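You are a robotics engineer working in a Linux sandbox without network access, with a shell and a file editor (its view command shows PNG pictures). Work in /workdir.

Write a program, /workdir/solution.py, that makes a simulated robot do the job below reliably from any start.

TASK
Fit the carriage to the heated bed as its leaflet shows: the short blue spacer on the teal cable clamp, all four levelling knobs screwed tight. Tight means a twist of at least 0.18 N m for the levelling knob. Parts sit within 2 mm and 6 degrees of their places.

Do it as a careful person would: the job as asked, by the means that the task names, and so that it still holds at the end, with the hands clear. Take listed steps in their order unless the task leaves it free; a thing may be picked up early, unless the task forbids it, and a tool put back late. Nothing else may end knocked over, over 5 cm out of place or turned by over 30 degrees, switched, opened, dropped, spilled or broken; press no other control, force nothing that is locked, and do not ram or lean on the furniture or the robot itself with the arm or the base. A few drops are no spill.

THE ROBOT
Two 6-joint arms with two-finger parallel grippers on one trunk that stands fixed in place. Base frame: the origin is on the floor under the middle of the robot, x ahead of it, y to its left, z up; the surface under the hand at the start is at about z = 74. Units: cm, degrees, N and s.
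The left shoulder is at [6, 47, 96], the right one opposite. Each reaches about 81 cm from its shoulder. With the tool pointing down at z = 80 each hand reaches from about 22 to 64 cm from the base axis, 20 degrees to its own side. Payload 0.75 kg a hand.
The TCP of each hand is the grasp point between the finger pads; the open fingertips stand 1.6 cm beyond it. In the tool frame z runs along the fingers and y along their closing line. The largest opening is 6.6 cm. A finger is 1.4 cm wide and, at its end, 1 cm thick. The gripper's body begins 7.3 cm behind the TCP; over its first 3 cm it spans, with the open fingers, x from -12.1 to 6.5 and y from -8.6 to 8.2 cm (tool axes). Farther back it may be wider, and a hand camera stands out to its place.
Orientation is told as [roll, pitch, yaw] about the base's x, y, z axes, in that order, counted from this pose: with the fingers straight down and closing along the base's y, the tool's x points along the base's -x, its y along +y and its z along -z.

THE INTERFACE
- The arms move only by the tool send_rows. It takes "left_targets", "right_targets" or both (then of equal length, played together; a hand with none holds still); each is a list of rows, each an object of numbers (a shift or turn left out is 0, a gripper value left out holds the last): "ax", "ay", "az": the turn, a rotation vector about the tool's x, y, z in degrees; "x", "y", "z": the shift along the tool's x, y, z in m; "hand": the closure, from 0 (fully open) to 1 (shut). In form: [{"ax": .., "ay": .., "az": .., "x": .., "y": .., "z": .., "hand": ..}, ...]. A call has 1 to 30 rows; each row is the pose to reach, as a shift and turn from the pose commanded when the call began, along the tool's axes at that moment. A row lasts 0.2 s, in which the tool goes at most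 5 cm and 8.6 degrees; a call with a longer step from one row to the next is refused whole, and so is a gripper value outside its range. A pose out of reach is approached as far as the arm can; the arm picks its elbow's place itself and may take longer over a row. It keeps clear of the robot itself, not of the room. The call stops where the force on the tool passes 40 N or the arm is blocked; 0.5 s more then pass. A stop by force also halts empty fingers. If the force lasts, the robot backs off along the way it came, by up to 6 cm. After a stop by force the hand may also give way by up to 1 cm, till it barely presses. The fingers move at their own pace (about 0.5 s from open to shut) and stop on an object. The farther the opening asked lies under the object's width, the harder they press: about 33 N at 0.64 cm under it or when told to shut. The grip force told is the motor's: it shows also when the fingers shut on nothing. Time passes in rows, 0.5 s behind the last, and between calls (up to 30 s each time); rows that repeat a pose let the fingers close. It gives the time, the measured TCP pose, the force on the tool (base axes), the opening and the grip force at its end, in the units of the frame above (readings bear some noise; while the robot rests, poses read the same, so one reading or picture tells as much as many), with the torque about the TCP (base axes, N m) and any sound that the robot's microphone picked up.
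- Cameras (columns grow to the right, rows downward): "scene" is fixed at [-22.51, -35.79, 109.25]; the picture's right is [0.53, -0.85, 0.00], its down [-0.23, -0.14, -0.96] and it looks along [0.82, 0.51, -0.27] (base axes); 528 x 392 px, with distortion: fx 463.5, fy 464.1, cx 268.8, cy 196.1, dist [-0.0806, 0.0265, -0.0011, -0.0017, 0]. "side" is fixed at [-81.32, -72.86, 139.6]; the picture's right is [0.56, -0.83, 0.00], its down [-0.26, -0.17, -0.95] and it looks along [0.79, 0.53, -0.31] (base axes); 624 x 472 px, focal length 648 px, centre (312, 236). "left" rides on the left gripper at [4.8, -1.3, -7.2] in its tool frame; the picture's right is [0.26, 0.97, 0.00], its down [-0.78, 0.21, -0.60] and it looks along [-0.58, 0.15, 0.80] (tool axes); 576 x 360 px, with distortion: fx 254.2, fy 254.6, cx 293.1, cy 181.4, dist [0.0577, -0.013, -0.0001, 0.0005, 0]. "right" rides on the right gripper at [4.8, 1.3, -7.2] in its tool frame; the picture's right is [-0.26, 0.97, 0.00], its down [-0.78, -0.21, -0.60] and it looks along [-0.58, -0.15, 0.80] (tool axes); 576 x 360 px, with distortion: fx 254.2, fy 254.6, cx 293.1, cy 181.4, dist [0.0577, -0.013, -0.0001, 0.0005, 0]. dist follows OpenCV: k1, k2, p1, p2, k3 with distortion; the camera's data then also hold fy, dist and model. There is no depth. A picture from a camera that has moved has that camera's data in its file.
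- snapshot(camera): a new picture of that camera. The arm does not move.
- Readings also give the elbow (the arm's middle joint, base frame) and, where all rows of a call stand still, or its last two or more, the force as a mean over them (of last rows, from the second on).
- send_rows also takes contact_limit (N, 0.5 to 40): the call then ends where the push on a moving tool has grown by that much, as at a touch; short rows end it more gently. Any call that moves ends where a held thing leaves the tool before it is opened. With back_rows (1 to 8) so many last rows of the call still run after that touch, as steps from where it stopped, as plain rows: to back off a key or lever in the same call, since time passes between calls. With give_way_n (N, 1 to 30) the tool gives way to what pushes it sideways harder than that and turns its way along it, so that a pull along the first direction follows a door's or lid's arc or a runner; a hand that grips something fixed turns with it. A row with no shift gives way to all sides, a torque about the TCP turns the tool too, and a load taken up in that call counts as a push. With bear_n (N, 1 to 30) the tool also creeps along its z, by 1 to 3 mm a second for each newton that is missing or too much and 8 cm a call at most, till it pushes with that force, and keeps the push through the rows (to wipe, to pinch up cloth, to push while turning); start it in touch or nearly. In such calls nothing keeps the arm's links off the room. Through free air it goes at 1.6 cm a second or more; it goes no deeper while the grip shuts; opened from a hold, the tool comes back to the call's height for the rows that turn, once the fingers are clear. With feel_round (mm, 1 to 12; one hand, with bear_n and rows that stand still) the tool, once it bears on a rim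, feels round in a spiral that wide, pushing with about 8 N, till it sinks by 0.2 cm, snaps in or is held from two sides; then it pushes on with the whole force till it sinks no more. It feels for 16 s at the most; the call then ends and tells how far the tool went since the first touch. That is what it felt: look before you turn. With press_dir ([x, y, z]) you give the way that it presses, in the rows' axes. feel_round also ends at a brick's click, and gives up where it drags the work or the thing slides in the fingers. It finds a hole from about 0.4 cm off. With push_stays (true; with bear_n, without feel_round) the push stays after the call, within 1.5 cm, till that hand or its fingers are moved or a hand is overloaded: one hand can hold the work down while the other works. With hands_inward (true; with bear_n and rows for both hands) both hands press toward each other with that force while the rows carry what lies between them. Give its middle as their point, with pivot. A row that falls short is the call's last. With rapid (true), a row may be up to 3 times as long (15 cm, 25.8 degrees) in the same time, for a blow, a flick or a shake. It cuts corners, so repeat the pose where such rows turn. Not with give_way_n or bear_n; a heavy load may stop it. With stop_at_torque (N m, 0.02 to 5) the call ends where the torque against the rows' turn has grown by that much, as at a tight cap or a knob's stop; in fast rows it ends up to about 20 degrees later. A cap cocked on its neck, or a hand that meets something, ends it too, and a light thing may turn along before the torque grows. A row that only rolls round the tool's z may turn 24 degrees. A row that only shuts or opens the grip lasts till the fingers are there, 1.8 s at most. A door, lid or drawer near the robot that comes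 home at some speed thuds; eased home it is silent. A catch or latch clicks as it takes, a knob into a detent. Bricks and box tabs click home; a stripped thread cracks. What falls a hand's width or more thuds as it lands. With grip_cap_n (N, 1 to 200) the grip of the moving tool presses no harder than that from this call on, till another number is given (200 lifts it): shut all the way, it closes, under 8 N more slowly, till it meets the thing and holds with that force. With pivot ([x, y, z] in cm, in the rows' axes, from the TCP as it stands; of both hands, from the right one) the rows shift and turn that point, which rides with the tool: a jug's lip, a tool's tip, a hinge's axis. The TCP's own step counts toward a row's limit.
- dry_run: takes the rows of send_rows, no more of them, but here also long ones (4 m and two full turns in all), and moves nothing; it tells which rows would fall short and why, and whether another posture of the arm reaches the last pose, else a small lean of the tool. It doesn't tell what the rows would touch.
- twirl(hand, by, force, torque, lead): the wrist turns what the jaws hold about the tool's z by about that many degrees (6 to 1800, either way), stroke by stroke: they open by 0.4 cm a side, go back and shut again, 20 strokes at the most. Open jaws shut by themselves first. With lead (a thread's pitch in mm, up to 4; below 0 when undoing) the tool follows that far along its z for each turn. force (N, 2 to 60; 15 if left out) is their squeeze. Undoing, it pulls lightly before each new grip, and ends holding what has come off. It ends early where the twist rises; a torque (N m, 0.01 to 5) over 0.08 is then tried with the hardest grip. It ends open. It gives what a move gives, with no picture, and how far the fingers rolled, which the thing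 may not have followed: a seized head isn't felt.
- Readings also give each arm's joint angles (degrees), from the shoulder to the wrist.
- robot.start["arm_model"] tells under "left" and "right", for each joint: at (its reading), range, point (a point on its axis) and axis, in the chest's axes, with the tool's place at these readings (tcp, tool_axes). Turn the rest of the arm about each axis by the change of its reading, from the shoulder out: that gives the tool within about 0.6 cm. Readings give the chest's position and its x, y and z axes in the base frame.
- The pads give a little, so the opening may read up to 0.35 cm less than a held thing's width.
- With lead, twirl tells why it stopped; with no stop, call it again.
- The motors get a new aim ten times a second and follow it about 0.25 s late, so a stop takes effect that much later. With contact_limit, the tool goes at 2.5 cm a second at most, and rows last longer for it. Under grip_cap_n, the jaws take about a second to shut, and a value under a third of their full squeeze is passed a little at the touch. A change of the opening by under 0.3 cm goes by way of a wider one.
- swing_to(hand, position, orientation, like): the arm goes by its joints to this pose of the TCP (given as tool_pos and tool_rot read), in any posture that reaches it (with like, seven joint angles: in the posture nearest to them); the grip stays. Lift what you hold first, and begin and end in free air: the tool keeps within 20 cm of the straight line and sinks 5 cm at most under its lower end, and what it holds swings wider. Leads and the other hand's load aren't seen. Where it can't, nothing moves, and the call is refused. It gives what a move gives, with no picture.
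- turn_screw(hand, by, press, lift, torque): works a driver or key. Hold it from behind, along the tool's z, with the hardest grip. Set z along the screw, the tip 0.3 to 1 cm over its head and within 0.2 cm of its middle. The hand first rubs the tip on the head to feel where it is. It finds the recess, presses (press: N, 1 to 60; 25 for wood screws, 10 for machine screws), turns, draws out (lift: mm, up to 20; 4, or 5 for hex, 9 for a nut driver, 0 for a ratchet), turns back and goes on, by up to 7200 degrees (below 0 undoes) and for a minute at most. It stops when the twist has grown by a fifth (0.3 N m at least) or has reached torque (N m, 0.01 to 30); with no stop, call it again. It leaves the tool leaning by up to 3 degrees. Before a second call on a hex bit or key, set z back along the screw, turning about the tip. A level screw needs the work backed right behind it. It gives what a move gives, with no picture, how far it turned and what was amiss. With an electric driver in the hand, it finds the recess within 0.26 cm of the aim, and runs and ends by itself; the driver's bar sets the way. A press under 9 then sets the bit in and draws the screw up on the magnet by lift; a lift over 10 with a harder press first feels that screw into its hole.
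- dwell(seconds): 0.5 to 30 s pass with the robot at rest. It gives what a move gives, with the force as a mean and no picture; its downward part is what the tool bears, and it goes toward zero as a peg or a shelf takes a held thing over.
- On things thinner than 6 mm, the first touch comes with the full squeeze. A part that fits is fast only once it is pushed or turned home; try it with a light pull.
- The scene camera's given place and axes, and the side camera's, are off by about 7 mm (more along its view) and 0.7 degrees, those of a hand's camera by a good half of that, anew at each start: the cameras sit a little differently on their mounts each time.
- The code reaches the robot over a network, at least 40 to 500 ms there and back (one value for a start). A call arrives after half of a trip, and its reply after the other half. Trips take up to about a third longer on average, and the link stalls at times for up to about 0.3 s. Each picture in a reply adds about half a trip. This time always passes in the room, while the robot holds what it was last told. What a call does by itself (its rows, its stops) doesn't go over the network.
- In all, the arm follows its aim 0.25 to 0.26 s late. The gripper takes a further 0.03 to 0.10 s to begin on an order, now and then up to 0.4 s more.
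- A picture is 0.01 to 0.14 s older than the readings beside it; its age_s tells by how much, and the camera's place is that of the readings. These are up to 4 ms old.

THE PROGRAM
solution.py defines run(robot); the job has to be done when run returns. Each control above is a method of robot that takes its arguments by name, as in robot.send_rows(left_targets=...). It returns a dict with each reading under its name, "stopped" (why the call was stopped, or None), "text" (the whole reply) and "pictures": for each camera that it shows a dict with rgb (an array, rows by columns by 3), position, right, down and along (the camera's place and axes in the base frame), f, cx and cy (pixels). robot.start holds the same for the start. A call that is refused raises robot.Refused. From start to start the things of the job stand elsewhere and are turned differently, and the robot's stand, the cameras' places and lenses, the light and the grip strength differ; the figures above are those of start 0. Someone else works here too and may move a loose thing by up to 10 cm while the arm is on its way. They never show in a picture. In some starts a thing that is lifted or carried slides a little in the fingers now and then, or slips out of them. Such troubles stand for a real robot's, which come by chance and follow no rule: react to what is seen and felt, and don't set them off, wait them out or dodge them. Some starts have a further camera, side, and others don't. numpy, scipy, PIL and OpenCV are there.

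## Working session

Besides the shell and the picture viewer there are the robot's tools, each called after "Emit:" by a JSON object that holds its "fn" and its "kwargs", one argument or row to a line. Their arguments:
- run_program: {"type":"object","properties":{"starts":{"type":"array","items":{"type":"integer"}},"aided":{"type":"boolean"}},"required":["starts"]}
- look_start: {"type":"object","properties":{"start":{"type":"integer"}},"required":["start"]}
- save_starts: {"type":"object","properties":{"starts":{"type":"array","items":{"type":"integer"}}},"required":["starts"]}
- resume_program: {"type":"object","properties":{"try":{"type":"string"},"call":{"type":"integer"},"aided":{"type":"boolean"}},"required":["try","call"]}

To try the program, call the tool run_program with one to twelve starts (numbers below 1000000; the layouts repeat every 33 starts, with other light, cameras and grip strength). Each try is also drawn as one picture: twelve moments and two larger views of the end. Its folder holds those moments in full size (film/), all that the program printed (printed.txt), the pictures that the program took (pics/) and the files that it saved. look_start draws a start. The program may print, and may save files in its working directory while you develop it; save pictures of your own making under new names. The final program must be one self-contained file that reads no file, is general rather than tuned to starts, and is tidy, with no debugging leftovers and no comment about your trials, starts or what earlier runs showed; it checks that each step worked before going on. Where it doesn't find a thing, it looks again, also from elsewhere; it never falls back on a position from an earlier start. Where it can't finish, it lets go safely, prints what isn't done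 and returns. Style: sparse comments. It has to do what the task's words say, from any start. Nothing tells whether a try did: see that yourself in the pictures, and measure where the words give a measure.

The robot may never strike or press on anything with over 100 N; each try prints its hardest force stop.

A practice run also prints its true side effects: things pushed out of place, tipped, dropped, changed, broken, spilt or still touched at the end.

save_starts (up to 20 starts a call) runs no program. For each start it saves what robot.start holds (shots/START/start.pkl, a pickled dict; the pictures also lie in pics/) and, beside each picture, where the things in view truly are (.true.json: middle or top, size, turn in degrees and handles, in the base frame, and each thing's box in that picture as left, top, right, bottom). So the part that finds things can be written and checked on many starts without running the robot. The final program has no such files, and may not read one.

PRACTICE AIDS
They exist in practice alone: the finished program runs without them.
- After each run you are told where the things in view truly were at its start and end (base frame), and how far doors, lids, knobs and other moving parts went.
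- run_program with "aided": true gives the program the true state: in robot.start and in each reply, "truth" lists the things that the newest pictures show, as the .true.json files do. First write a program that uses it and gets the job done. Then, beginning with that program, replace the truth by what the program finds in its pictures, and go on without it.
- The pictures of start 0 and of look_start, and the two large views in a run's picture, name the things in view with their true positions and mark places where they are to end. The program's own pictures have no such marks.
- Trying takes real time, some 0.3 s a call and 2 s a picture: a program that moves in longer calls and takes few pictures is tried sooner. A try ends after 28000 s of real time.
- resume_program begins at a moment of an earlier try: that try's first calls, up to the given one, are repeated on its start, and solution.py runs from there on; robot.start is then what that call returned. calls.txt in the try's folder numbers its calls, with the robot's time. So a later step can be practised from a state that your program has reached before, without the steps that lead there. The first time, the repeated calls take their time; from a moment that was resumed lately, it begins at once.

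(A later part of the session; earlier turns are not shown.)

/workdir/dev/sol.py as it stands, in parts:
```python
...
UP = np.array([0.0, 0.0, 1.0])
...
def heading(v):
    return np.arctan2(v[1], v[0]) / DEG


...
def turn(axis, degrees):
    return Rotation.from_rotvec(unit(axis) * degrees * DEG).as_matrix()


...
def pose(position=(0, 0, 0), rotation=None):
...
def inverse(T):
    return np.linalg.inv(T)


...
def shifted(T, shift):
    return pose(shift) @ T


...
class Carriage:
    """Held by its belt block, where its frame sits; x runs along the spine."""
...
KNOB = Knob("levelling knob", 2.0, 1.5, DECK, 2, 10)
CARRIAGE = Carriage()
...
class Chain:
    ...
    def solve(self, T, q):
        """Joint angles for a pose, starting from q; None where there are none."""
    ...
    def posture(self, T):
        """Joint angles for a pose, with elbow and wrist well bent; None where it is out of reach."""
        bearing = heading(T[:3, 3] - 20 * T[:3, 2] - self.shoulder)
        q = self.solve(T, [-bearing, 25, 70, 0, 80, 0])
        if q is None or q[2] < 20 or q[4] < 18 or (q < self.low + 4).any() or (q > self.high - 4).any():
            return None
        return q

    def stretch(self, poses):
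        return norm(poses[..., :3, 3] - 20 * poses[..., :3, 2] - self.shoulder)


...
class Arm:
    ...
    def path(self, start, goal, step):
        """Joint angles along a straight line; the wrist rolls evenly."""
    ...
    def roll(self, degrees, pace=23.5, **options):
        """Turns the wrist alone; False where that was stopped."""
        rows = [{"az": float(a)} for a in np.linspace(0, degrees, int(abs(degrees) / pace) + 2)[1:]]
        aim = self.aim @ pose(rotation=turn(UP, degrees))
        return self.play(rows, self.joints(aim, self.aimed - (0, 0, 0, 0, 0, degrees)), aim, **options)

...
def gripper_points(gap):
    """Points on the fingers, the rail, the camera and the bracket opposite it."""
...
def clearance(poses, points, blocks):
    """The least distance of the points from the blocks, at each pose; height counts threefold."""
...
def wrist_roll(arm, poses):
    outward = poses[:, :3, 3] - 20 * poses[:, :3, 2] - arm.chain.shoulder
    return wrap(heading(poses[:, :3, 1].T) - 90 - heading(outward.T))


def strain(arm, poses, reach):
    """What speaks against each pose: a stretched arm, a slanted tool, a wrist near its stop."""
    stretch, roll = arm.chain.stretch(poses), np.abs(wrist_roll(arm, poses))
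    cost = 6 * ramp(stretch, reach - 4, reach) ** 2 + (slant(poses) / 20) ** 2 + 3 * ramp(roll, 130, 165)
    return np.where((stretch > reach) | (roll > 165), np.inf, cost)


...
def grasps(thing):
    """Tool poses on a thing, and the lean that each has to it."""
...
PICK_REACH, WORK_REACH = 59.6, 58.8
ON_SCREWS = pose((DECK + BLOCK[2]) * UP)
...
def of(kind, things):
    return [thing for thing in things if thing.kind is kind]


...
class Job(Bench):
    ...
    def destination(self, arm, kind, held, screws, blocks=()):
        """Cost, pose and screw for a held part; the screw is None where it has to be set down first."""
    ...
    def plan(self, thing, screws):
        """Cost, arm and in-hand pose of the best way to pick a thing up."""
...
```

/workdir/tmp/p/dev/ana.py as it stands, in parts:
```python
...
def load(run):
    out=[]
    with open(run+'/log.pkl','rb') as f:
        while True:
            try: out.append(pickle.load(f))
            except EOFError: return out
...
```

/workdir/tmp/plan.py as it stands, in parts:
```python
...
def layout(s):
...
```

```bash
cd /workdir; cat src/d_arm.py src/f_room.py; cat tmp/plan.py
```

```text
# ---------------------------------------------------------------- the arms

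FULL_GAP = 6.6
JOINTS = [0, 1, 3, 4, 5, 6]
APPROACH_WAY = np.array([1, 1, 1, 1, -1, 1])
SHOULDER = np.array([0, 1, 0, 0, 0, 0])
JOINT_TOLERANCE = np.array([0.025, 0.03, 0.04, 0.05, 0.05, 0.15])


class Trouble(Exception):
    """A step did not go as intended."""


class Chain:
    """Kinematics of one arm; joint angles are in degrees, counted as on the left arm."""

    def __init__(self, start, side):
        model = start["arm_model"][side]
        chest = np.array(start["chest position"])
        self.signs = np.ones(6) if side == "left" else np.array([-1, 1, 1, -1, 1, -1])
        self.home = np.array(model["at"])[JOINTS] * self.signs
        self.low, self.high = np.sort(np.array(model["range"])[JOINTS].T * self.signs, 0)
        self.points = np.array(model["point"])[JOINTS] + chest
        self.axes = unit(np.array(model["axis"])[JOINTS]) * self.signs[:, None]
        self.skews = [np.cross(np.eye(3), a) for a in self.axes]
        self.tool = pose(model["tcp"] + chest, np.transpose(model["tool_axes"]))
        self.shoulder = self.points[1]

    def links(self, q):
        frames = [np.eye(4)]
        for K, point, angle in zip(self.skews, self.points, (q - self.home) * DEG):
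            step = np.eye(4)
            step[:3, :3] += np.sin(angle) * K + (1 - np.cos(angle)) * K @ K
            step[:3, 3] = point - step[:3, :3] @ point
            frames.append(frames[-1] @ step)
        return frames[1:]

    def forward(self, q):
        return self.links(q)[-1] @ self.tool

    def jacobian(self, q):
        frames = self.links(q)
        tcp = (frames[-1] @ self.tool)[:3, 3]
        axes = np.array([F[:3, :3] @ a for F, a in zip(frames, self.axes)])
        points = np.array([carry(F, p) for F, p in zip(frames, self.points)])
        return np.r_[np.cross(axes, tcp - points).T, axes.T] * DEG

    def solve(self, T, q):
        """Joint angles for a pose, starting from q; None where there are none."""
        q = np.array(q, float)
        for _ in range(40):
            error = difference(T, self.forward(q))
            if np.abs(error).max() < 1e-5:
                q[5] = wrap(q[5])
                return q
            step = np.linalg.lstsq(self.jacobian(q), error, rcond=None)[0]
            q += step * min(1, 30 / np.abs(step[:5]).max())
            q[2] = np.clip(q[2], 3, 175)
        return None

    def posture(self, T):
        """Joint angles for a pose, with elbow and wrist well bent; None where it is out of reach."""
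        bearing = heading(T[:3, 3] - 20 * T[:3, 2] - self.shoulder)
        q = self.solve(T, [-bearing, 25, 70, 0, 80, 0])
        if q is None or q[2] < 20 or q[4] < 18 or (q < self.low + 4).any() or (q > self.high - 4).any():
            return None
        return q

    def stretch(self, poses):
        return norm(poses[..., :3, 3] - 20 * poses[..., :3, 2] - self.shoulder)


class Slack:
    """How far each joint's command has to lead it: a sag, plus friction either way."""

    SCATTER = np.array([0.06, 0.13, 0.2, 0.13, 0.22, 0.18])

    def __init__(self):
        self.terms = np.array([[0, 0.12], [-0.65, 1.1], [0.05, 0.4], [0, 0.08], [-0.1, 0.3], [0, 0.15]])
        self.doubt = np.array([np.diag([s, 0.6 * s]) ** 2 for s in (0.15, 0.5, 0.3, 0.2, 0.25, 0.2)])

    def lead(self, way):
        return self.terms[:, 0] + way * self.terms[:, 1]

    def drift(self, amount):
        self.doubt += np.diag([1, 0.1]) * np.square(amount * self.SCATTER)[:, None, None]

    def learn(self, way, lead, moved):
        error = lead - self.lead(way)
        for j in np.flatnonzero(way * moved > 0.25):
            h = np.array([1, way[j]])
            gain = self.doubt[j] @ h / (h @ self.doubt[j] @ h + self.SCATTER[j] ** 2)
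            self.terms[j] += gain * np.clip(error[j], -1, 1)
            self.doubt[j] -= np.outer(gain, h @ self.doubt[j])
        self.terms[:, 1] = np.clip(self.terms[:, 1], 0.03, 2.0)


def told_pose(reply, side):
    spin = Rotation.from_euler("xyz", reply[side + "_tool_rot"], degrees=True).as_matrix()
    return pose(reply[side + "_tool_pos"], spin @ TOOL_DOWN)


def row(twist, gap):
    values = dict(zip(("x", "y", "z", "ax", "ay", "az"), map(float, twist * np.repeat([0.01, 1 / DEG], 3))))
    return values if gap is None else dict(values, hand=float(np.clip(1 - gap / FULL_GAP, 0, 1)))


class Arm:
    """One arm. Goals are true poses: joint errors and slack are made up for here."""

    def __init__(self, robot, side):
        self.robot, self.side = robot, side
        self.chain = Chain(robot.start, side)
        self.slack = Slack()
        self.errors = np.zeros(6)
        self.hand = inverse(nominal_mount(1 if side == "left" else -1))  # the tool, seen from its camera
        self.gains = np.ones(3)
        self.q = self.last_seen = self.chain.home
        self.read(robot.start)
        self.aim, self.aimed = told_pose(robot.start, side), self.q
        self.unsure = True  # the commanded pose is known only roughly

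    def read(self, reply):
        self.reply = reply
        self.gap = reply[self.side + "_finger_gap"]
        self.twist = reply[self.side + "_wrist_torque"][2]
        angles = np.array(reply[self.side + "_joint angles"])[JOINTS] * self.chain.signs
        self.q = self.joints(told_pose(reply, self.side), angles)

    def call(self, control, **arguments):
        try:
            self.read(control(**arguments))
        except self.robot.Refused as refusal:
            raise Trouble(f"a move was refused: {refusal}") from refusal

    def joints(self, told, near):
        q = self.chain.solve(told, near)
        return near if q is None else q

    @property
    def tool(self):
        return self.chain.forward(self.q + self.errors)

    def camera(self, q):
        return self.chain.forward(q + self.errors) @ inverse(self.hand)

    def snap(self):
        view = View(self.robot.snapshot(camera=self.side)["pictures"][self.side], self.gains)
        view.arm, view.gap, view.q, view.camera = self, self.gap, self.q, self.camera(self.q)
        view.hide(self.hand, finger_hulls(self.gap))
        return view

    def bearing(self, point):
        return heading(point[:3] - self.chain.shoulder)

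    def viewpoint(self, target, aside, back, height):
        """An upright tool pose within reach from which the camera faces the target."""
        place = target - back * level(self.bearing(target) + aside) + height * UP
        for _ in range(40):
            T = upright(place, heading(target - place))
            if self.chain.posture(T) is not None and self.chain.posture(T)[2] > 30:
                return T
            place = place - level(self.bearing(place))
        raise Trouble(f"the {self.side} arm can't look there")

    def path(self, start, goal, step):
        """Joint angles along a straight line; the wrist rolls evenly."""
        end = self.chain.posture(goal)
        if end is None:
            raise Trouble(f"a pose is out of the {self.side} arm's reach")
        first = self.chain.forward(start)
        lean = between(first[:3, 2], goal[:3, 2])
        count = max(norm(goal[:3, 3] - first[:3, 3]), norm(difference(goal, first)[3:]) * 20,
                    abs(end[5] - start[5]) * 0.35, lean * 0.5) / step
        points, q = [], start
        for share in np.linspace(0, 1, int(count) + 2)[1:-1]:
            axis = first[:3, 2] + share * (goal[:3, 2] - first[:3, 2])
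            now = self.chain.forward(q)[:3, :3]
            place = first[:3, 3] + share * (goal[:3, 3] - first[:3, 3])
            q = self.joints(pose(place, swing(now[:, 2], axis) @ now), q).copy()
            q[5] = start[5] + share * (end[5] - start[5])
            points.append(q)
        return points + [end]

    def route(self, goals, step):
        points = [self.q + self.errors]
        for goal in goals:
            points += self.path(points[-1], goal, step)
        return np.array(points[1:])

    def move(self, *goals, step=3.0, gap=None, rest=2):
        """Passes through the goals along straight lines."""
        before, held, way, aims = self.q, self.q, np.zeros(6), []
        for q in self.route(goals, step) - self.errors:
            moving = np.abs(q - held) > JOINT_TOLERANCE
            way, held = np.where(moving, np.sign(q - held), way), np.where(moving, q, held)
            aims.append(held + self.slack.lead(way))
        self.send(aims + aims[-1:] * rest, gap)
        self.slack.drift(min(0.03 * np.abs(self.q - before)[1:3].sum(), 1.0))

    def lift(self, height):
        self.move(shifted(self.tool, height * UP), step=1.2)
        if self.unsure:
            self.reset()

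    def approach(self, goal, drop=1.0, free=True, gap=None):
        """Comes down on a pose with every joint's slack taken up the same way."""
        end, above = (self.chain.posture(shifted(goal, h * UP)) for h in (0, drop))
        if end is None or above is None:
            raise Trouble(f"a pose is out of the {self.side} arm's reach")
        way = APPROACH_WAY
        above[[0, 3, 5]] = end[[0, 3, 5]]
        above[2] = min(above[2], end[2])
        back = above - way * [0.7, 0.8, 1.0, 1.3, 1.0, 1.3]
        first = back + self.slack.lead(-way)
        line = np.r_[np.linspace(back, above, 5), np.linspace(above, end, int(drop / 0.3) + 2)[1:], [end]]
        aims = np.r_[[first, first], line + self.slack.lead(way)] - self.errors
        self.send([(self.aimed + aims[0]) / 2, *aims], gap)
        if free:
            self.slack.drift(0.3)
            self.slack.learn(way, self.aimed - self.q, way)
        return difference(self.tool, goal)

    def sink(self, depth):
        """Goes on straight down after an approach."""
        q = self.q + self.errors
        change = self.joints(shifted(self.tool, -depth * UP), q) - q
        steps = np.r_[np.linspace(0, 1, int(depth / 0.2) + 2)[1:], np.ones(4)]
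        try:
            self.send(self.aimed + np.outer(steps, change))
        except Trouble:  # the joints' friction can pass for a hard touch
            self.ease(press=0.4)

    def seek(self):
        """Bears down and feels round till the held thing drops in."""
        down = [float(x) for x in self.aim[:3, :3].T @ -UP]
        if self.play([row(np.zeros(6), None)] * 3, self.aimed, self.aim, bear_n=4, feel_round=3, press_dir=down):
            self.reset()

    def reset(self):
        """Makes the measured pose the commanded one."""
        self.aimed, self.aim, self.unsure = self.q, told_pose(self.reply, self.side), False
        self.call(self.robot.swing_to, hand=self.side, position=self.reply[self.side + "_tool_pos"],
                  orientation=self.reply[self.side + "_tool_rot"], like=self.reply[self.side + "_joint angles"])
        note("reset", self.aimed - self.q, felt(self))  #D

    def ease(self, press=0.0):
        """Stays where it is and stops pushing, or bears down from the shoulder by `press` degrees."""
        if self.unsure:
            self.reset()
        self.send([self.q + self.slack.lead(np.sign(press) * SHOULDER) + press * SHOULDER] * 2)

    def send(self, aims, gap=None):
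        """Commands a run of joint angles as rows."""
        poses, q, T = [], self.aimed, self.aim
        for aim in aims:
            error = difference(self.chain.forward(aim), T)
            count = int(max(norm(error[:3]) / 4.6, norm(error[3:]) / DEG / 8)) + 1
            poses += [(p, self.chain.forward(p)) for p in np.linspace(q, aim, count + 1)[1:]]
            q, T = poses[-1]
        while poses:
            batch, poses = poses[:20], poses[20:]
            if not self.play([row(to_twist(inverse(self.aim) @ T), gap) for _, T in batch], *batch[-1]):
                raise Trouble(f"the {self.side} arm was stopped: {self.reply['stopped']}")
            if np.abs(self.aimed - self.q)[:5].max() > 9:
                self.reset()
                raise Trouble(f"the {self.side} arm didn't follow")

    def play(self, rows, aimed, aim, **options):
        self.call(self.robot.send_rows, **{self.side + "_targets": rows}, **options)
        if self.reply["stopped"]:
            note("STOPPED", felt(self))  #D
            aimed, aim, self.unsure = self.q, told_pose(self.reply, self.side), True
            self.slack.drift(1)
        self.aimed, self.aim = aimed, aim
        return not self.reply["stopped"]

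    def roll(self, degrees, pace=23.5, **options):
        """Turns the wrist alone; False where that was stopped."""
        rows = [{"az": float(a)} for a in np.linspace(0, degrees, int(abs(degrees) / pace) + 2)[1:]]
        aim = self.aim @ pose(rotation=turn(UP, degrees))
        return self.play(rows, self.joints(aim, self.aimed - (0, 0, 0, 0, 0, degrees)), aim, **options)

    def rest(self):
        self.call(self.robot.dwell, seconds=0.5)

    def fingers(self, gap):
        self.send([self.aimed] * 2, gap)

    def holds(self, kind):
        return abs(self.gap - kind.width + 0.15) < 0.45


# ---------------------------------------------------------------- room to move

def gripper_points(gap):
    """Points on the fingers, the rail, the camera and the bracket opposite it."""
    points = []
    for z in (TIP, 0.7, -0.4, -2.0, -3.9):
        up = (TIP - z) / 5.5
        xs, ys = np.linspace(-0.31 - 1.4 * up, 1.09 + 0.9 * up, 3), gap / 2 + np.linspace(0, 1 + 1.5 * up, 3)
        points.append(grid(xs, np.r_[ys, -ys], [z]))
    return np.concatenate(points + [grid((-2.8, 0, 2.8), np.linspace(-8.8, 8.8, 11), [-7.0]),
                                    grid((4.5, 6.7), np.linspace(-2.8, 2.8, 5), [-6.8]),
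                                    grid((-12.4, -10.5), (-2.6, -0.9, 0.9, 2.6), (-9.0, -13.0))])


def clearance(poses, points, blocks):
    """The least distance of the points from the blocks, at each pose; height counts threefold."""
    world = np.float32(points @ poses[:, :3, :3].transpose(0, 2, 1) + poses[:, None, :3, 3])
    least = np.full(len(poses), 9.0)
    for frame, half, rounding in blocks:
        x, y, z = np.moveaxis(world @ np.float32(frame[:3, :3].T) + np.float32(frame[:3, 3]), -1, 0)
        x, y = np.abs(x) - half[0], np.abs(y) - half[1]
        aside = np.where((x > 0) & (y > 0), np.hypot(x, y), np.maximum(x, y)) - rounding
        least = np.minimum(least, np.maximum(aside, 3 * z).min(1))
    return least


def furniture(home, depth):
    """The robot's stand, and what surrounds the bed's first place; the leaflet stands behind `depth`."""
    leaflet = home @ pose((max(21.5, depth + 3.5), 0, -1.3), turn((0, 1, 0), -60))
    return [block(home, (-17, 60), (-80, 80), -1.3), block(home, (-13.5, 18.5), (-35, 35), -0.5),
            block(home, (-4, 9), (-24.7, -20.5), 0.5), block(leaflet, (0, 31), (-22, 22), 0),
            block(np.eye(4), (-20, 19), (-70, 70), 87.5)]


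def bed_blocks(bed):
    return [block(bed, (-9, 9), (-9, 9), 0), block(bed, (4.8, 9.8), (6, 8.4), CLAMP_TOP),
            block(bed, (8.2, 9.8), (6.3, 8.1), 1.45)] + [
                block(bed @ pose(screw), (0, 0), (0, 0), SCREW_TOP, 0.6) for screw in SCREWS]


def slant(poses):
    return np.arccos(np.clip(-poses[..., 2, 2], -1, 1)) / DEG


def wrist_roll(arm, poses):
    outward = poses[:, :3, 3] - 20 * poses[:, :3, 2] - arm.chain.shoulder
    return wrap(heading(poses[:, :3, 1].T) - 90 - heading(outward.T))


def strain(arm, poses, reach):
    """What speaks against each pose: a stretched arm, a slanted tool, a wrist near its stop."""
    stretch, roll = arm.chain.stretch(poses), np.abs(wrist_roll(arm, poses))
    cost = 6 * ramp(stretch, reach - 4, reach) ** 2 + (slant(poses) / 20) ** 2 + 3 * ramp(roll, 130, 165)
    return np.where((stretch > reach) | (roll > 165), np.inf, cost)


def squeeze(room):
    return np.where(room < 0.1, np.inf, 12 * ramp(room, 0.75, 0.1) ** 2)


def cheapest(arm, poses, costs):
    """Index of the cheapest pose that the arm can come down on, or None."""
    for k in np.argsort(costs)[:np.isfinite(costs).sum()]:
        if all(arm.chain.posture(shifted(poses[k], h * UP)) is not None for h in (0, 6)):
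            return k
    return None


def grasps(thing):
    """Tool poses on a thing, and the lean that each has to it."""
    poses, leans = [], []
    for lean in thing.kind.LEANS:
        for spin in thing.kind.SPINS:
            R = thing.pose[:3, :3] @ turn(UP, spin) @ leaned(lean)
            if slant(R) < 46:
                grip = thing.kind.grip(lean, slant(R))
                poses += [pose(thing.place - R @ (grip + shallow * UP), R) for shallow in (0, 0.25)]
                leans += [lean, lean]
    return np.array(poses), np.array(leans)


def stances(kind, held, foot):
    """Poses that stand a held round part on a point, as upright as the hand can lean."""
    lean = lean_of(held)
    tilt = turn((0, 1, 0), lean - np.clip(lean, -32, 42))
    return np.array([pose(foot + kind.rise(tilt[:, 2]) * UP, turn(UP, yaw) @ tilt) for yaw in range(0, 360, 10)])
import sys,json,glob; sys.path.insert(0,'/workdir/dev')
from replay import *
def layout(s):
    st=pickle.load(open(f'/workdir/shots/{s}/start.pkl','rb')); job=Job(Fake(st)); th={}
    for f in glob.glob(f'/workdir/shots/{s}/pics/*.true.json'):
        for t in json.load(open(f))['things']: th[(t['name'],tuple(t['centre']))]=t
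    T=list(th.values()); b=[t for t in T if t['name']=='heated bed'][0]['centre']
    job.home=job.rig.bed=pose((b[0]-.4,b[1],75.3))
    for t in T:
        k={'tall spacer':TALL,'short spacer':SHORT,'levelling knob':KNOB,'bed carriage':CARRIAGE}.get(t['name'])
        if k is CARRIAGE: job.loose.append(Thing(k,pose(np.array(t['centre'])+.2*UP,turn(UP,t['yaw']-90))))
        elif k: job.loose.append(Thing(k,k.settled(pose(t['centre'],turn((0,1,0),t['tilt']*np.sign(t['centre'][0]-b[0]))))))
    job.working=job.rig.right
    return job
if __name__=='__main__':
  for s in map(int,sys.argv[1:]):
    job=layout(s); t0=time.time(); out=[]
    def slide(goal): out.append('SLIDE%s'%(goal[:2,3]-job.home[:2,3])); job.rig.bed=goal
    job.slide=slide
    for kind in (TALL,TALL,TALL,SHORT,CARRIAGE,KNOB,KNOB,KNOB,KNOB):
        screws=job.within_reach(job.free_screws(KNOB)) if kind is KNOB else [k for k in job.free_screws(TALL,SHORT) if (k==0)==(kind is SHORT)]
        arm,thing=job.choose(kind,screws); txt=kind.name[0].upper()+str((thing.place-job.home[:3,3])[:2].round())
        for n in range(3):
            cost,arm,held=job.plan(thing,screws)
            if arm is None: txt+=' NOPLAN'; screw=screws[0] if screws else 0; job.loose.remove(thing); break
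            job.working=arm; job.loose.remove(thing)
            c,place,screw=job.destination(arm,kind,kind.squared(held),screws,job.blocks())
            txt+=' %s%.0f(%.0f)>%s'%(arm.side[0],lean_of(held),cost,screw if place is not None else 'NOPLACE')
            if screw is not None: break
            thing=Thing(kind,pose(carry(job.rig.bed,job.stage()+kind.height/2*UP))); job.loose.append(thing)
        job.fitted.append(Thing(kind,ON_SCREWS if kind is CARRIAGE else pose(SCREWS[screw]+(2.95 if kind is KNOB else 1.8-kind.height/2)*UP)))
        out.append(txt)
    print(s,job.home[:2,3],' | '.join(out),'%.0fs'%(time.time()-t0),flush=True)
```

```bash
cd /workdir; cat src/c_parts.py; ls runs/026_start2/pics | head -20
```

```text
# ---------------------------------------------------------------- the parts

def block(T, x, y, top, rounding=0.0):
    """An obstacle: all that lies under a rounded rectangle in frame T."""
    return inverse(T @ pose((np.mean(x), np.mean(y), top))), np.array([np.ptp(x), np.ptp(y)]) / 2, rounding


def leaned(lean):
    """The tool's axes on an upright part; a positive lean lowers the camera's side."""
    return TOOL_DOWN @ turn((0, 1, 0), -lean)


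def lean_of(held):
    return np.arctan2(-held[0, 2], -held[2, 2]) / DEG


class Spacer:
    """A round part. Its frame sits at its middle, with z along its bore."""

    PLAY = spread([0.25, 0.04, 0.25], [1, 5, 1])  # between the pads
    SPINS = range(0, 360, 15)
    LEANS = (0, 10, -10, 18, -18, 26, -26, 32, -32, 38, -40, 44, 50, -50, 58, -58, 66, 122, -122, 130, -130)

    def __init__(self, name, radius, height, seat, hue, hue_width):
        self.name, self.radius, self.height, self.seat = name, radius, height, seat
        self.hue, self.hue_width = hue, hue_width
        self.width, self.opening = 2 * radius, 2 * radius + 1.6
        self.hulls = [np.concatenate([circle(s * height / 2 * UP, radius, None, 12).points for s in (-1, 1)])]

    def rise(self, axis):
        """Height of the middle above the lowest point."""
        return self.height / 2 * abs(axis[2]) + self.radius * norm(axis[:2])

    def blocks(self, T):
        radius = self.radius + 0.3 * norm(T[:2, 2])
        return [block(pose(T[:3, 3]), (0, 0), (0, 0), self.rise(T[:3, 2]), radius)]

    def grip(self, lean, slant):
        """Where the part's middle is to lie in the tool's frame."""
        depth = (self.height / 2 - 0.27 - 0.65 * np.sin(slant * DEG)) / np.cos(slant * DEG)
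        return np.array([TIP_X, 0, TIP - min(depth, 0.6)])

    def settled(self, T):
        """The pose as it must be at rest, with a level y axis."""
        axis = T[:3, 2] * np.sign(T[2, 2])
        slope = 0 if axis[2] > 0.85 else 90 if axis[2] < 0.3 else between(axis, UP)
        return pose(T[:3, 3], turn(UP, heading(axis) * (slope > 0)) @ turn((0, 1, 0), slope))

    def squared(self, held):
        """The pose in the tool's frame as the pads square it."""
        return pose(held[:3, 3], leaned(wrap(lean_of(held), 180)).T)

    def postures(self):
        return [np.eye(3)] + [turn(UP, a) @ turn((0, 1, 0), 90) for a in range(0, 180, 30)]

    def tint(self, rgb):
        hsv = cv2.cvtColor(np.float32(rgb).reshape(-1, 1, 3), cv2.COLOR_RGB2HSV) if rgb.size else rgb
        hue, saturation, value = np.moveaxis(hsv.reshape(rgb.shape), -1, 0)
        near = ramp(np.abs(wrap(hue - self.hue)), self.hue_width + 3, self.hue_width)
        return near * ramp(saturation, 0.42, 0.52) * ramp(value, 25, 45)

    def spots(self, view, locate):
        """Places of the patches with this part's colour and about its size; `locate` maps pixels to places."""
        mask = np.uint8(self.tint(view.smooth) * view.free > 0.5)
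        _, _, stats, centres = cv2.connectedComponentsWithStats(mask)
        if len(centres) < 2:
            return []
        points = locate(centres[1:])
        depth = carry(inverse(view.camera), points)[:, 2]
        size = stats[1:, 4] * (depth / view.focal[0]) ** 2 / (self.radius * (2 * self.radius + self.height))
        return list(points[(size > 0.4) & (size < 2.4) & (stats[1:, 4] > 12)])

    def outer_test(self, inside, outside):
        return self.tint(inside) * (1 - self.tint(outside))

    def face_test(self, inside, outside):
        return self.tint(inside) * np.maximum(1 - self.tint(outside), darker(outside, inside))

    def bore_test(self, inside, outside):
        return self.tint(inside) * darker(outside, inside)

    def model(self, eye, reach):
        top = np.copysign(self.height / 2, eye[2])
        rim, foot = (circle(z * UP, self.radius, self.outer_test, 36) for z in (top, -top))
        edges = [rim.only(facing(rim, eye) != (abs(eye[2]) > abs(top))), foot.only(facing(foot, eye))]
        if abs(eye[2]) > 0.5 * norm(eye) and reach < 5:
            edges.append(circle(top * UP, 0.26, self.bore_test, 16, inward=True))
        aside = np.arccos(min(1, self.radius / max(norm(eye[:2]), 1e-6))) / DEG
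        outs = [level(heading(eye) + s * aside) for s in (-1, 1) if aside > 65]
        return edges + [segment(self.radius * o + top * UP, self.radius * o - top * UP, o, self.outer_test, 0.2)
                        for o in outs]

    def fit(self, view, frame, guess, doubt):
        return Fit(view, frame, self.model, guess, doubt, (12, 8, 5, 3, 2, 2))


class Knob(Spacer):
    TEETH = 14

    def grip(self, lean, slant):
        return super().grip(lean, slant) * (lean != 0, 1, 1) + (0, 0, 0.1)

    def settled(self, T):
        slope = between(T[:3, 2], UP)
        slope *= slope > 6
        return pose(T[:3, 3], turn(UP, heading(T[:3, 2]) * (slope > 0)) @ turn((0, 1, 0), slope))

    def postures(self):
        return [np.eye(3)] + [turn(level(a), 28) for a in range(0, 360, 90)]

    def teeth(self, radius, phase):
        angles = (np.arange(self.TEETH)[:, None] + phase + (-0.09, 0.09)).ravel() * 360 / self.TEETH
        out = np.array([level(a) for a in angles])
        return Edges(radius * out + self.height / 2 * UP, np.cross(UP, out), out, self.face_test)

    def flanks(self):
        sides = np.tile([-1, 1], self.TEETH)
        out = np.array([level(a) for a in (np.arange(2 * self.TEETH) // 2 + 0.25 * sides) * 360 / self.TEETH])
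        ahead = np.cross(UP, out) * sides[:, None]
        return Edges(1.9 * out + self.height / 2 * UP, out - 0.7 * ahead, ahead + 0.7 * out, self.face_test)

    def model(self, eye, reach):
        top = self.height / 2
        ring = circle(top * UP, 0.41, self.outer_test, 20, inward=True)
        if reach > 3:
            rim, foot = (circle(z * UP, r, self.outer_test, 42) for z, r in ((top, 1.9), (top - 1.1, 1.95)))
            return [rim.only(~facing(rim, eye)), foot.only(facing(foot, eye)), ring]
        return [self.teeth(2.0, 0), self.teeth(1.8, 0.5), self.flanks(), ring]

    def fit(self, view, frame, guess, doubt):
        rough = Fit(view, frame, self.model, guess, doubt, (18, 12, 8, 5, 4))
        doubt = 4 * rough.doubt * np.outer(*[np.arange(6) < 5] * 2) + spread(0.1, [2, 2, 5])
        spins = [pose(rotation=turn(UP, k * 120 / self.TEETH)) for k in range(3)]
        return max((Fit(view, frame, self.model, rough.pose @ spin, doubt, (3, 2, 2)) for spin in spins),
                   key=lambda fit: fit.share)


ARM_HALF, SPINE_HALF = 1.1, 2.5
BLOCK = np.array([2.15, 1.38, 0.9])


def metal_test(inside, outside):
    (ri, _, bi), (ro, _, bo) = shares(inside), shares(outside)
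    plain = ramp(np.abs(ri - bi), 0.075, 0.05) * ramp(inside.sum(-1), 150, 220)
    return plain * np.maximum(ramp((ro - bo) - (ri - bi), 0.015, 0.04), darker(outside, inside))


def side_test(inside, outside):
    return ramp(inside.sum(-1), 100, 160)


def block_test(inside, outside):
    return darker(inside, outside) * ramp(inside.sum(-1), 380, 300)


def carriage_cover(margin):
    def covered(p):
        x, y = np.abs(p.T)
        arm = np.hypot(x - 6, np.maximum(y - 7.2, 0)) < ARM_HALF + margin
        return arm | ((x < 6) & (y < SPINE_HALF + margin))
    return covered


def block_covers(middle):
    return [(middle + z * BLOCK[2], box_cover(-2.45, 2.45, -1.65, 1.65)) for z in (-0.4, 0.2, 1)]


def carriage_model(middle, drop=0.0):
    """The carriage's edges, with the middle of its belt block at the given height.

    A side that shows has two edges; wide searches expect the one `drop` below the top.
    """
    lines, deck = [], (middle - BLOCK[2]) * UP
    for screw in SCREWS:
        flip = np.sign(screw)
        lines += [segment(flip * a + deck, flip * b + deck, flip * out, metal_test, 0.35) for a, b, out in (
            ((6 + ARM_HALF, 0, 0), (6 + ARM_HALF, 7.2, 0), (1, 0, 0)),
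            ((6 - ARM_HALF, SPINE_HALF + 0.5, 0), (6 - ARM_HALF, 7.2, 0), (-1, 0, 0)),
            ((0, SPINE_HALF, 0), (5.5 - ARM_HALF, SPINE_HALF, 0), (0, 1, 0)))]
        end = circle(screw + deck, ARM_HALF, metal_test, 20)
        lines.append(end.only(end.out[:, 1] * flip[1] > 0))
    plate = joined(lines)
    top = rectangle(-BLOCK[0], BLOCK[0], -BLOCK[1], BLOCK[1], middle + BLOCK[2], block_test, 0.3)

    def model(eye, reach):
        edges = [outline(plate, eye, drop)]
        if reach <= 3:
            near = plate.only(facing(plate, eye))
            edges = [outline(plate, eye, DECK - SPACER_TOP), Edges(near.points, near.along, near.out, side_test)]
        return [unhidden(e, eye, block_covers(middle)) for e in edges] + [top.only(~facing(top, eye))]

    return model


def assembled_model():
    deck = [(z, carriage_cover(0.25)) for z in (SPACER_TOP, DECK)]
    bed, carriage = bed_model(deck + block_covers(DECK + BLOCK[2])), carriage_model(DECK + BLOCK[2])
    return lambda eye, reach: bed(eye, reach) + carriage(eye, reach)


class Carriage:
    """Held by its belt block, where its frame sits; x runs along the spine."""

    PLAY = spread([0.06, 0.25, 0.25], [4, 1, 1])
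    SPINS, LEANS = (90, 270), (-34, -28, -20, -10, 0, 10, 20, 28, 35)
    SLABS = [((-7.1, -4.9), (-8.3, 8.3)), ((4.9, 7.1), (-8.3, 8.3)), ((-5.5, 5.5), (-SPINE_HALF, SPINE_HALF))]
    name, width, opening, height = "carriage", 2 * BLOCK[0], 6.2, 2 * BLOCK[2]
    grip = Spacer.grip

    def __init__(self):
        self.models = [carriage_model(0, drop) for drop in (0, DECK - SPACER_TOP)]
        self.hulls = [grid(x, y, (SPACER_TOP - DECK - BLOCK[2], -BLOCK[2])) for x, y in self.SLABS]
        self.hulls.append(grid(*np.outer(BLOCK, (-1, 1))))

    def blocks(self, T):
        slabs = [block(T, x, y, -BLOCK[2]) for x, y in self.SLABS]
        return slabs + [block(T, *np.outer(BLOCK[:2], (-1, 1)), BLOCK[2])]

    def settled(self, T):
        return T

    squared = settled

    def fit(self, view, frame, guess, doubt):
        fits = [Fit(view, frame, model, guess, doubt, (18, 12, 8, 5, 3, 2, 2)) for model in self.models]
        return max(fits, key=lambda fit: fit.hits)

    def guesses(self, view, around):
        """Likely poses: a bright H with a dark block in its middle."""
        red, _, blue = shares(view.smooth)
        light = np.log(view.smooth.mean(2) + 20)
        layers = np.dstack([ramp(red - blue, 0.075, 0.045), light - np.median(light[view.free > 0])])
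        x, y = np.abs(PATTERN_CELLS[:, :2].T)
        metal, halo = carriage_cover(0)(PATTERN_CELLS[:, :2]), carriage_cover(1.5)(PATTERN_CELLS[:, :2])
        dark = (x < BLOCK[0]) & (y < BLOCK[1])
        shape = metal / metal.sum() - (halo & ~metal) / (halo & ~metal).sum()
        bright = shape + (metal & ~dark) / (metal & ~dark).sum() * 0.5 - dark / dark.sum() * 0.5
        return matches(view, layers, (shape, bright), around, range(0, 180, 6))


TALL = Spacer("tall spacer", 0.775, 1.8, 0, 20.5, 5.5)
SHORT = Spacer("short spacer", 0.775, 1.2, CLAMP_TOP, 210, 15)
KNOB = Knob("levelling knob", 2.0, 1.5, DECK, 2, 10)
CARRIAGE = Carriage()
BARE, ASSEMBLED = bed_model(), assembled_model()
COUNTS = {TALL: 3, SHORT: 1, CARRIAGE: 1, KNOB: 4}


class Thing:
    def __init__(self, kind, T):
        self.kind, self.pose = kind, T
        self.range = 99  # how far off the picture was that gave the pose
        self.tight = kind is not KNOB
        self.tries = 0

    @property
    def place(self):
        return self.pose[:3, 3]
000_left.json
000_left.png
000_right.json
000_right.png
000_scene.json
000_scene.png
000_side.json
000_side.png
```

View /workdir/runs/026_start2/pics/000_scene.png

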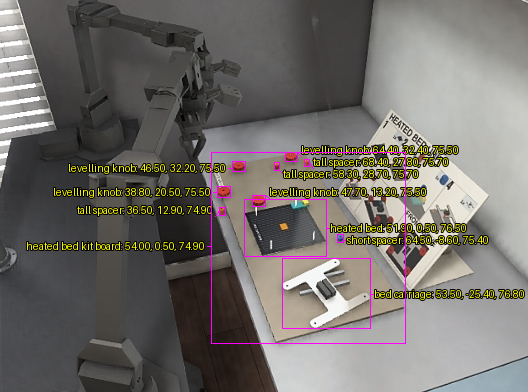

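```bash
cd /workdir; python3 tmp/plan.py 2 20 8; ls runs | tail -30; cat shots/2/pics/000_scene.true.json | python3 -c "
import json,sys
for t in json.load(sys.stdin)['things']: print(t)"
```

```text
2 [51.5  0.5] T[-15.  12.] l-0(4)>3 | T[ 7. 28.] l-32(10)>2 | T[17. 27.] l26(18)>None r26(10)>1 | S[13. -9.] r38(23)>None l26(9)>0 | C[  2. -26.] NOPLAN | SLIDE[-5.5 -9. ] | L[-4. 13.] l-26(18)>None r-0(4)>2 | L[-13.  20.] l-26(20)>None r-0(5)>3 | L[-5. 32.] l-26(20)>None r-0(6)>1 | SLIDE[-11.5  -1. ] | L[13. 32.] l10(18)>None l-0(3)>0 11s
20 [41.5  0.5] T[ 9. 19.] l-0(4)>3 | T[ 4. 26.] l18(4)>2 | T[20. 14.] l32(10)>1 | S[10. 28.] l10(2)>0 | C[ -3. -23.] r-10(5)>0 | L[-11.  29.] l-0(4)>3 | L[14.  1.] l32(20)>None l-0(3)>0 | L[19. 24.] l44(22)>None r-0(5)>2 | L[19.  8.] l58(31)>None r-0(10)>1 8s
8 [41.5  0.5] T[-15.  19.] l-0(4)>3 | T[12. 14.] l18(4)>2 | T[15. 31.] l32(10)>1 | S[ 5. 20.] l10(2)>0 | C[ -3. -27.] r-10(5)>0 | L[ 0. 13.] l-0(4)>3 | L[-7. 20.] l-0(3)>0 | L[ 9. 30.] l-0(14)>None r-0(5)>2 | L[29. 23.] l32(23)>None r-0(10)>1 8s
021_start25
021_start3
021_start7
022_start11
022_start12
022_start14
022_start20
022_start21
022_start27
022_start31
022_start4
022_start5
022_start6
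022_start8
022_start9
024_start6
024_start9
025_start10
025_start13
025_start15
025_start16
025_start17
025_start18
025_start19
025_start22
025_start23
025_start24
025_start26
025_start6
026_start2
{'name': 'tall spacer', 'centre': [36.5, 12.9, 74.9], 'size': [1.6, 1.6, 1.8], 'yaw': 86.0, 'tilt': 0, 'foot_top_z': [74.0, 75.8], 'box': [219, 207, 225, 215]}
{'name': 'tall spacer', 'centre': [68.4, 27.8, 75.7], 'size': [1.6, 1.6, 1.8], 'yaw': -97.0, 'tilt': 0, 'foot_top_z': [74.8, 76.6], 'box': [304, 159, 309, 166]}
{'name': 'tall spacer', 'centre': [58.3, 28.7, 75.7], 'size': [1.6, 1.6, 1.8], 'yaw': 100.0, 'tilt': 0, 'foot_top_z': [74.8, 76.6], 'box': [274, 162, 279, 170]}
{'name': 'short spacer', 'centre': [64.5, -8.6, 75.4], 'size': [1.6, 1.6, 1.2], 'yaw': -47.0, 'tilt': 0, 'foot_top_z': [74.8, 76.0], 'box': [337, 234, 343, 242]}
{'name': 'bed carriage', 'centre': [53.5, -25.4, 76.8], 'size': [16.6, 14.2, 2.2], 'yaw': 14.0, 'tilt': 6, 'foot_top_z': [74.8, 78.8], 'box': [282, 258, 370, 328]}
{'name': 'levelling knob', 'centre': [47.7, 13.2, 75.5], 'size': [3.9, 3.9, 1.5], 'yaw': -108.0, 'tilt': 0, 'foot_top_z': [74.8, 76.3], 'box': [252, 195, 265, 206]}
{'name': 'levelling knob', 'centre': [38.8, 20.5, 75.5], 'size': [3.9, 3.9, 1.5], 'yaw': -86.0, 'tilt': 0, 'foot_top_z': [74.8, 76.3], 'box': [217, 186, 230, 197]}
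{'name': 'levelling knob', 'centre': [46.5, 32.2, 75.5], 'size': [3.9, 3.9, 1.5], 'yaw': 146.0, 'tilt': 0, 'foot_top_z': [74.8, 76.3], 'box': [232, 161, 245, 171]}
{'name': 'levelling knob', 'centre': [64.4, 32.4, 75.5], 'size': [3.9, 3.9, 1.5], 'yaw': 178.0, 'tilt': 0, 'foot_top_z': [74.8, 76.3], 'box': [285, 152, 297, 161]}
{'name': 'heated bed', 'centre': [51.9, 0.5, 76.5], 'size': [18.0, 18.8, 3.4], 'yaw': -90.0, 'tilt': 0, 'foot_top_z': [74.8, 78.1], 'box': [244, 199, 326, 256]}
{'name': 'heated bed kit board', 'centre': [54.0, 0.5, 74.9], 'size': [70.0, 32.0, 1.8], 'yaw': -90.0, 'tilt': 0, 'foot_top_z': [74.0, 75.8], 'box': [211, 152, 405, 343]}
```

```bash
cd /workdir; cat > tmp/plan2.py <<'E'
import sys; sys.path.insert(0,'/workdir/tmp')
from plan import *
job=layout(2)
C=of(CARRIAGE,job.loose)[0]
job.loose=[t for t in job.loose if t.kind in (KNOB,CARRIAGE)]
Carriage.LEANS=(-34,-28,-20,-10,0,10,20,28,35,40,45)
blocks=job.blocks(but=C)
tools,leans=grasps(C)
room=clearance(tools,gripper_points(CARRIAGE.opening),blocks)
for arm in job.rig.arms:
    st=arm.chain.stretch(tools); roll=wrist_roll(arm,tools)
    for k in range(0,len(tools),2):
        held=inverse(tools[k])@C.pose
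        places=np.array([ON_SCREWS @ pose(rotation=turn(UP, a)) for a in (0, 180)])
        ts=job.rig.bed@places@inverse(held)
        if st[k]<64: print(arm.side,leans[k],'pick %.1f roll %.0f room %.2f'%(st[k],roll[k],room[k]),'place',arm.chain.stretch(ts).round(1),wrist_roll(arm,ts).round(), [arm.chain.posture(t) is not None for t in ts], clearance(ts,gripper_points(CARRIAGE.opening),job.blocks(but=C)).round(2))
print(arm.chain.shoulder)
E
python3 tmp/plan2.py; grep -n "" runs/020_start2/printed.txt | sed -n 1,400p | grep -n -i -A40 "CHECKPOINT.*carriage" | cut -c1-260 | head -90
```

```text
right -34 pick 40.3 roll 166 room 1.63 place [57.6 75.1] [-128.   37.] [True, False] [4.83 4.83]
right -28 pick 62.4 roll -9 room 1.64 place [73.6 58.8] [  38. -129.] [False, True] [4.93 4.93]
right -28 pick 42.1 roll 167 room 1.64 place [58.8 73.6] [-129.   38.] [True, False] [4.93 4.93]
right -20 pick 59.7 roll -9 room 1.66 place [71.5 60.6] [  40. -131.] [False, False] [5.09 5.09]
right -20 pick 44.7 roll 168 room 1.66 place [60.6 71.5] [-131.   40.] [False, False] [5.09 5.09]
right -10 pick 56.2 roll -10 room 1.68 place [68.8 63. ] [  41. -134.] [False, False] [5.31 5.31]
right -10 pick 48.2 roll 169 room 1.68 place [63.  68.8] [-134.   41.] [False, False] [5.31 5.31]
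right 0 pick 52.6 roll -10 room 1.80 place [66.1 65.6] [  44. -136.] [False, False] [5.54 5.54]
right 0 pick 51.8 roll 169 room 1.80 place [65.6 66.1] [-136.   44.] [False, False] [5.54 5.54]
right 10 pick 49.0 roll -11 room 1.68 place [63.5 68.3] [  46. -138.] [False, False] [5.48 5.48]
right 10 pick 55.4 roll 170 room 1.68 place [68.3 63.5] [-138.   46.] [False, False] [5.48 5.48]
right 20 pick 45.5 roll -12 room 1.66 place [61.  70.9] [  48. -140.] [False, False] [5.26 5.26]
right 20 pick 59.0 roll 171 room 1.66 place [70.9 61. ] [-140.   48.] [False, False] [5.26 5.26]
right 28 pick 42.8 roll -13 room 1.64 place [59.2 73. ] [  50. -141.] [True, False] [5.09 5.09]
right 28 pick 61.7 roll 171 room 1.64 place [73.  59.2] [-141.   50.] [False, True] [5.09 5.09]
right 35 pick 40.6 roll -14 room 1.62 place [57.8 74.8] [  52. -143.] [True, False] [4.96 4.96]
right 35 pick 63.9 roll 171 room 1.62 place [74.8 57.8] [-143.   52.] [False, True] [4.96 4.96]
right 40 pick 39.1 roll -14 room 1.61 place [56.9 76. ] [  53. -143.] [True, False] [4.88 4.88]
right 45 pick 37.9 roll -15 room 1.60 place [56.1 77.2] [  54. -144.] [True, False] [4.67 4.67]
[  6.   -47.    96.01]
```

```bash
cd /workdir; cat >> tmp/plan2.py <<'E'
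arm=job.rig.right
np.set_printoptions(precision=1,suppress=True)
print(arm.chain.low,arm.chain.high)
for k in range(0,len(tools),2):
    if leans[k]>=20 or leans[k]<=-28:
        print(leans[k],[arm.chain.solve(shifted(tools[k],h*UP),[-heading(tools[k][:3,3]-20*tools[k][:3,2]-arm.chain.shoulder),25,70,0,80,0]) for h in (0,6)])
        held=inverse(tools[k])@C.pose
        print('   ',job.destination(arm,CARRIAGE,held,[])[0], strain(arm,tools[k:k+1],PICK_REACH))
print(job.plan(C,[]))
E
python3 tmp/plan2.py | tail -32; ls runs/020_start2; grep -a -n -i "carriage" runs/020_start2/printed.txt | cut -c1-250 | head -40
```

```text
right 45 pick 37.9 roll -15 room 1.60 place [56.1 77.2] [  54. -144.] [True, False] [4.67 4.67]
[  6.   -47.    96.01]
[-175. -104.    2. -175. -105. -175.] [175.  70. 178. 175. 126. 175.]
-34 [None, None]
    6.199864431486978 [inf]
-34 [array([-27.6,  33.3, 107.9,  54.6,   9.3, 114.5]), array([-27.6,  25.1, 107.4,  28.4,  16.1, 141.2])]
    6.199864431486977 [inf]
-28 [None, None]
    8.200256442390113 [inf]
-28 [array([-27. ,  34. , 103.2,  21.9,  16.5, 147.4]), array([-27. ,  26.3, 102.3,  14.7,  24.7, 155.1])]
    8.200256442390113 [inf]
20 [array([-26. ,  36.6,  94. ,   8.1,  30.1, -18.3]), array([-26. ,  29.9,  92.5,   6.6,  38.3, -16.4])]
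    inf [1.]
20 [array([-23.3,  64.5,  38. ,  -3.2,  97.1, 170.9]), array([-23.3,  60.5,  34.5,  -3.3, 104.7, 170.5])]
    inf [inf]
28 [array([-26.8,  34.4, 101.4,  19.8,  17.9, -30.2]), array([-26.8,  26.9, 100.3,  13.7,  26. , -23.6])]
    inf [2.]
28 [None, None]
    inf [inf]
35 [array([-27.5,  33.4, 107.1,  55.5,   9.3, -66.2]), array([-27.5,  25.2, 106.5,  29. ,  16. , -39.1])]
    11.85717077643733 [3.1]
35 [None, None]
    11.857170776437327 [inf]
40 [array([-28. ,  33.3, 110.7, -71.4,  -9.4,  60.4]), array([-28. ,  24.6, 110.5,  57.1,  10.7, -67.4])]
    13.300476563139082 [4.]
40 [None, None]
    13.300476563139071 [inf]
45 [array([-28.5,  33.7, 113.8, -42.1, -15.3,  30.7]), array([-28.5,  24.5, 114. , -76.2, -10.5,  65.6])]
    15.973446804053893 [5.1]
45 [None, None]
    15.973446804053895 [inf]
(inf, None, None)
calls.txt
cp_0036.pkl
cp_0065.pkl
cp_0094.pkl
cp_0104.pkl
cp_0197.pkl
cp_0245.pkl
cp_0306.pkl
cp_0316.pkl
cp_0326.pkl
cp_0336.pkl
cp_0346.pkl
film
film.png
fits.pkl
log.pkl
notes.txt
pics
printed.txt
solution.py
1:FAILED Trouble('there is no way to take hold of a carriage')
```

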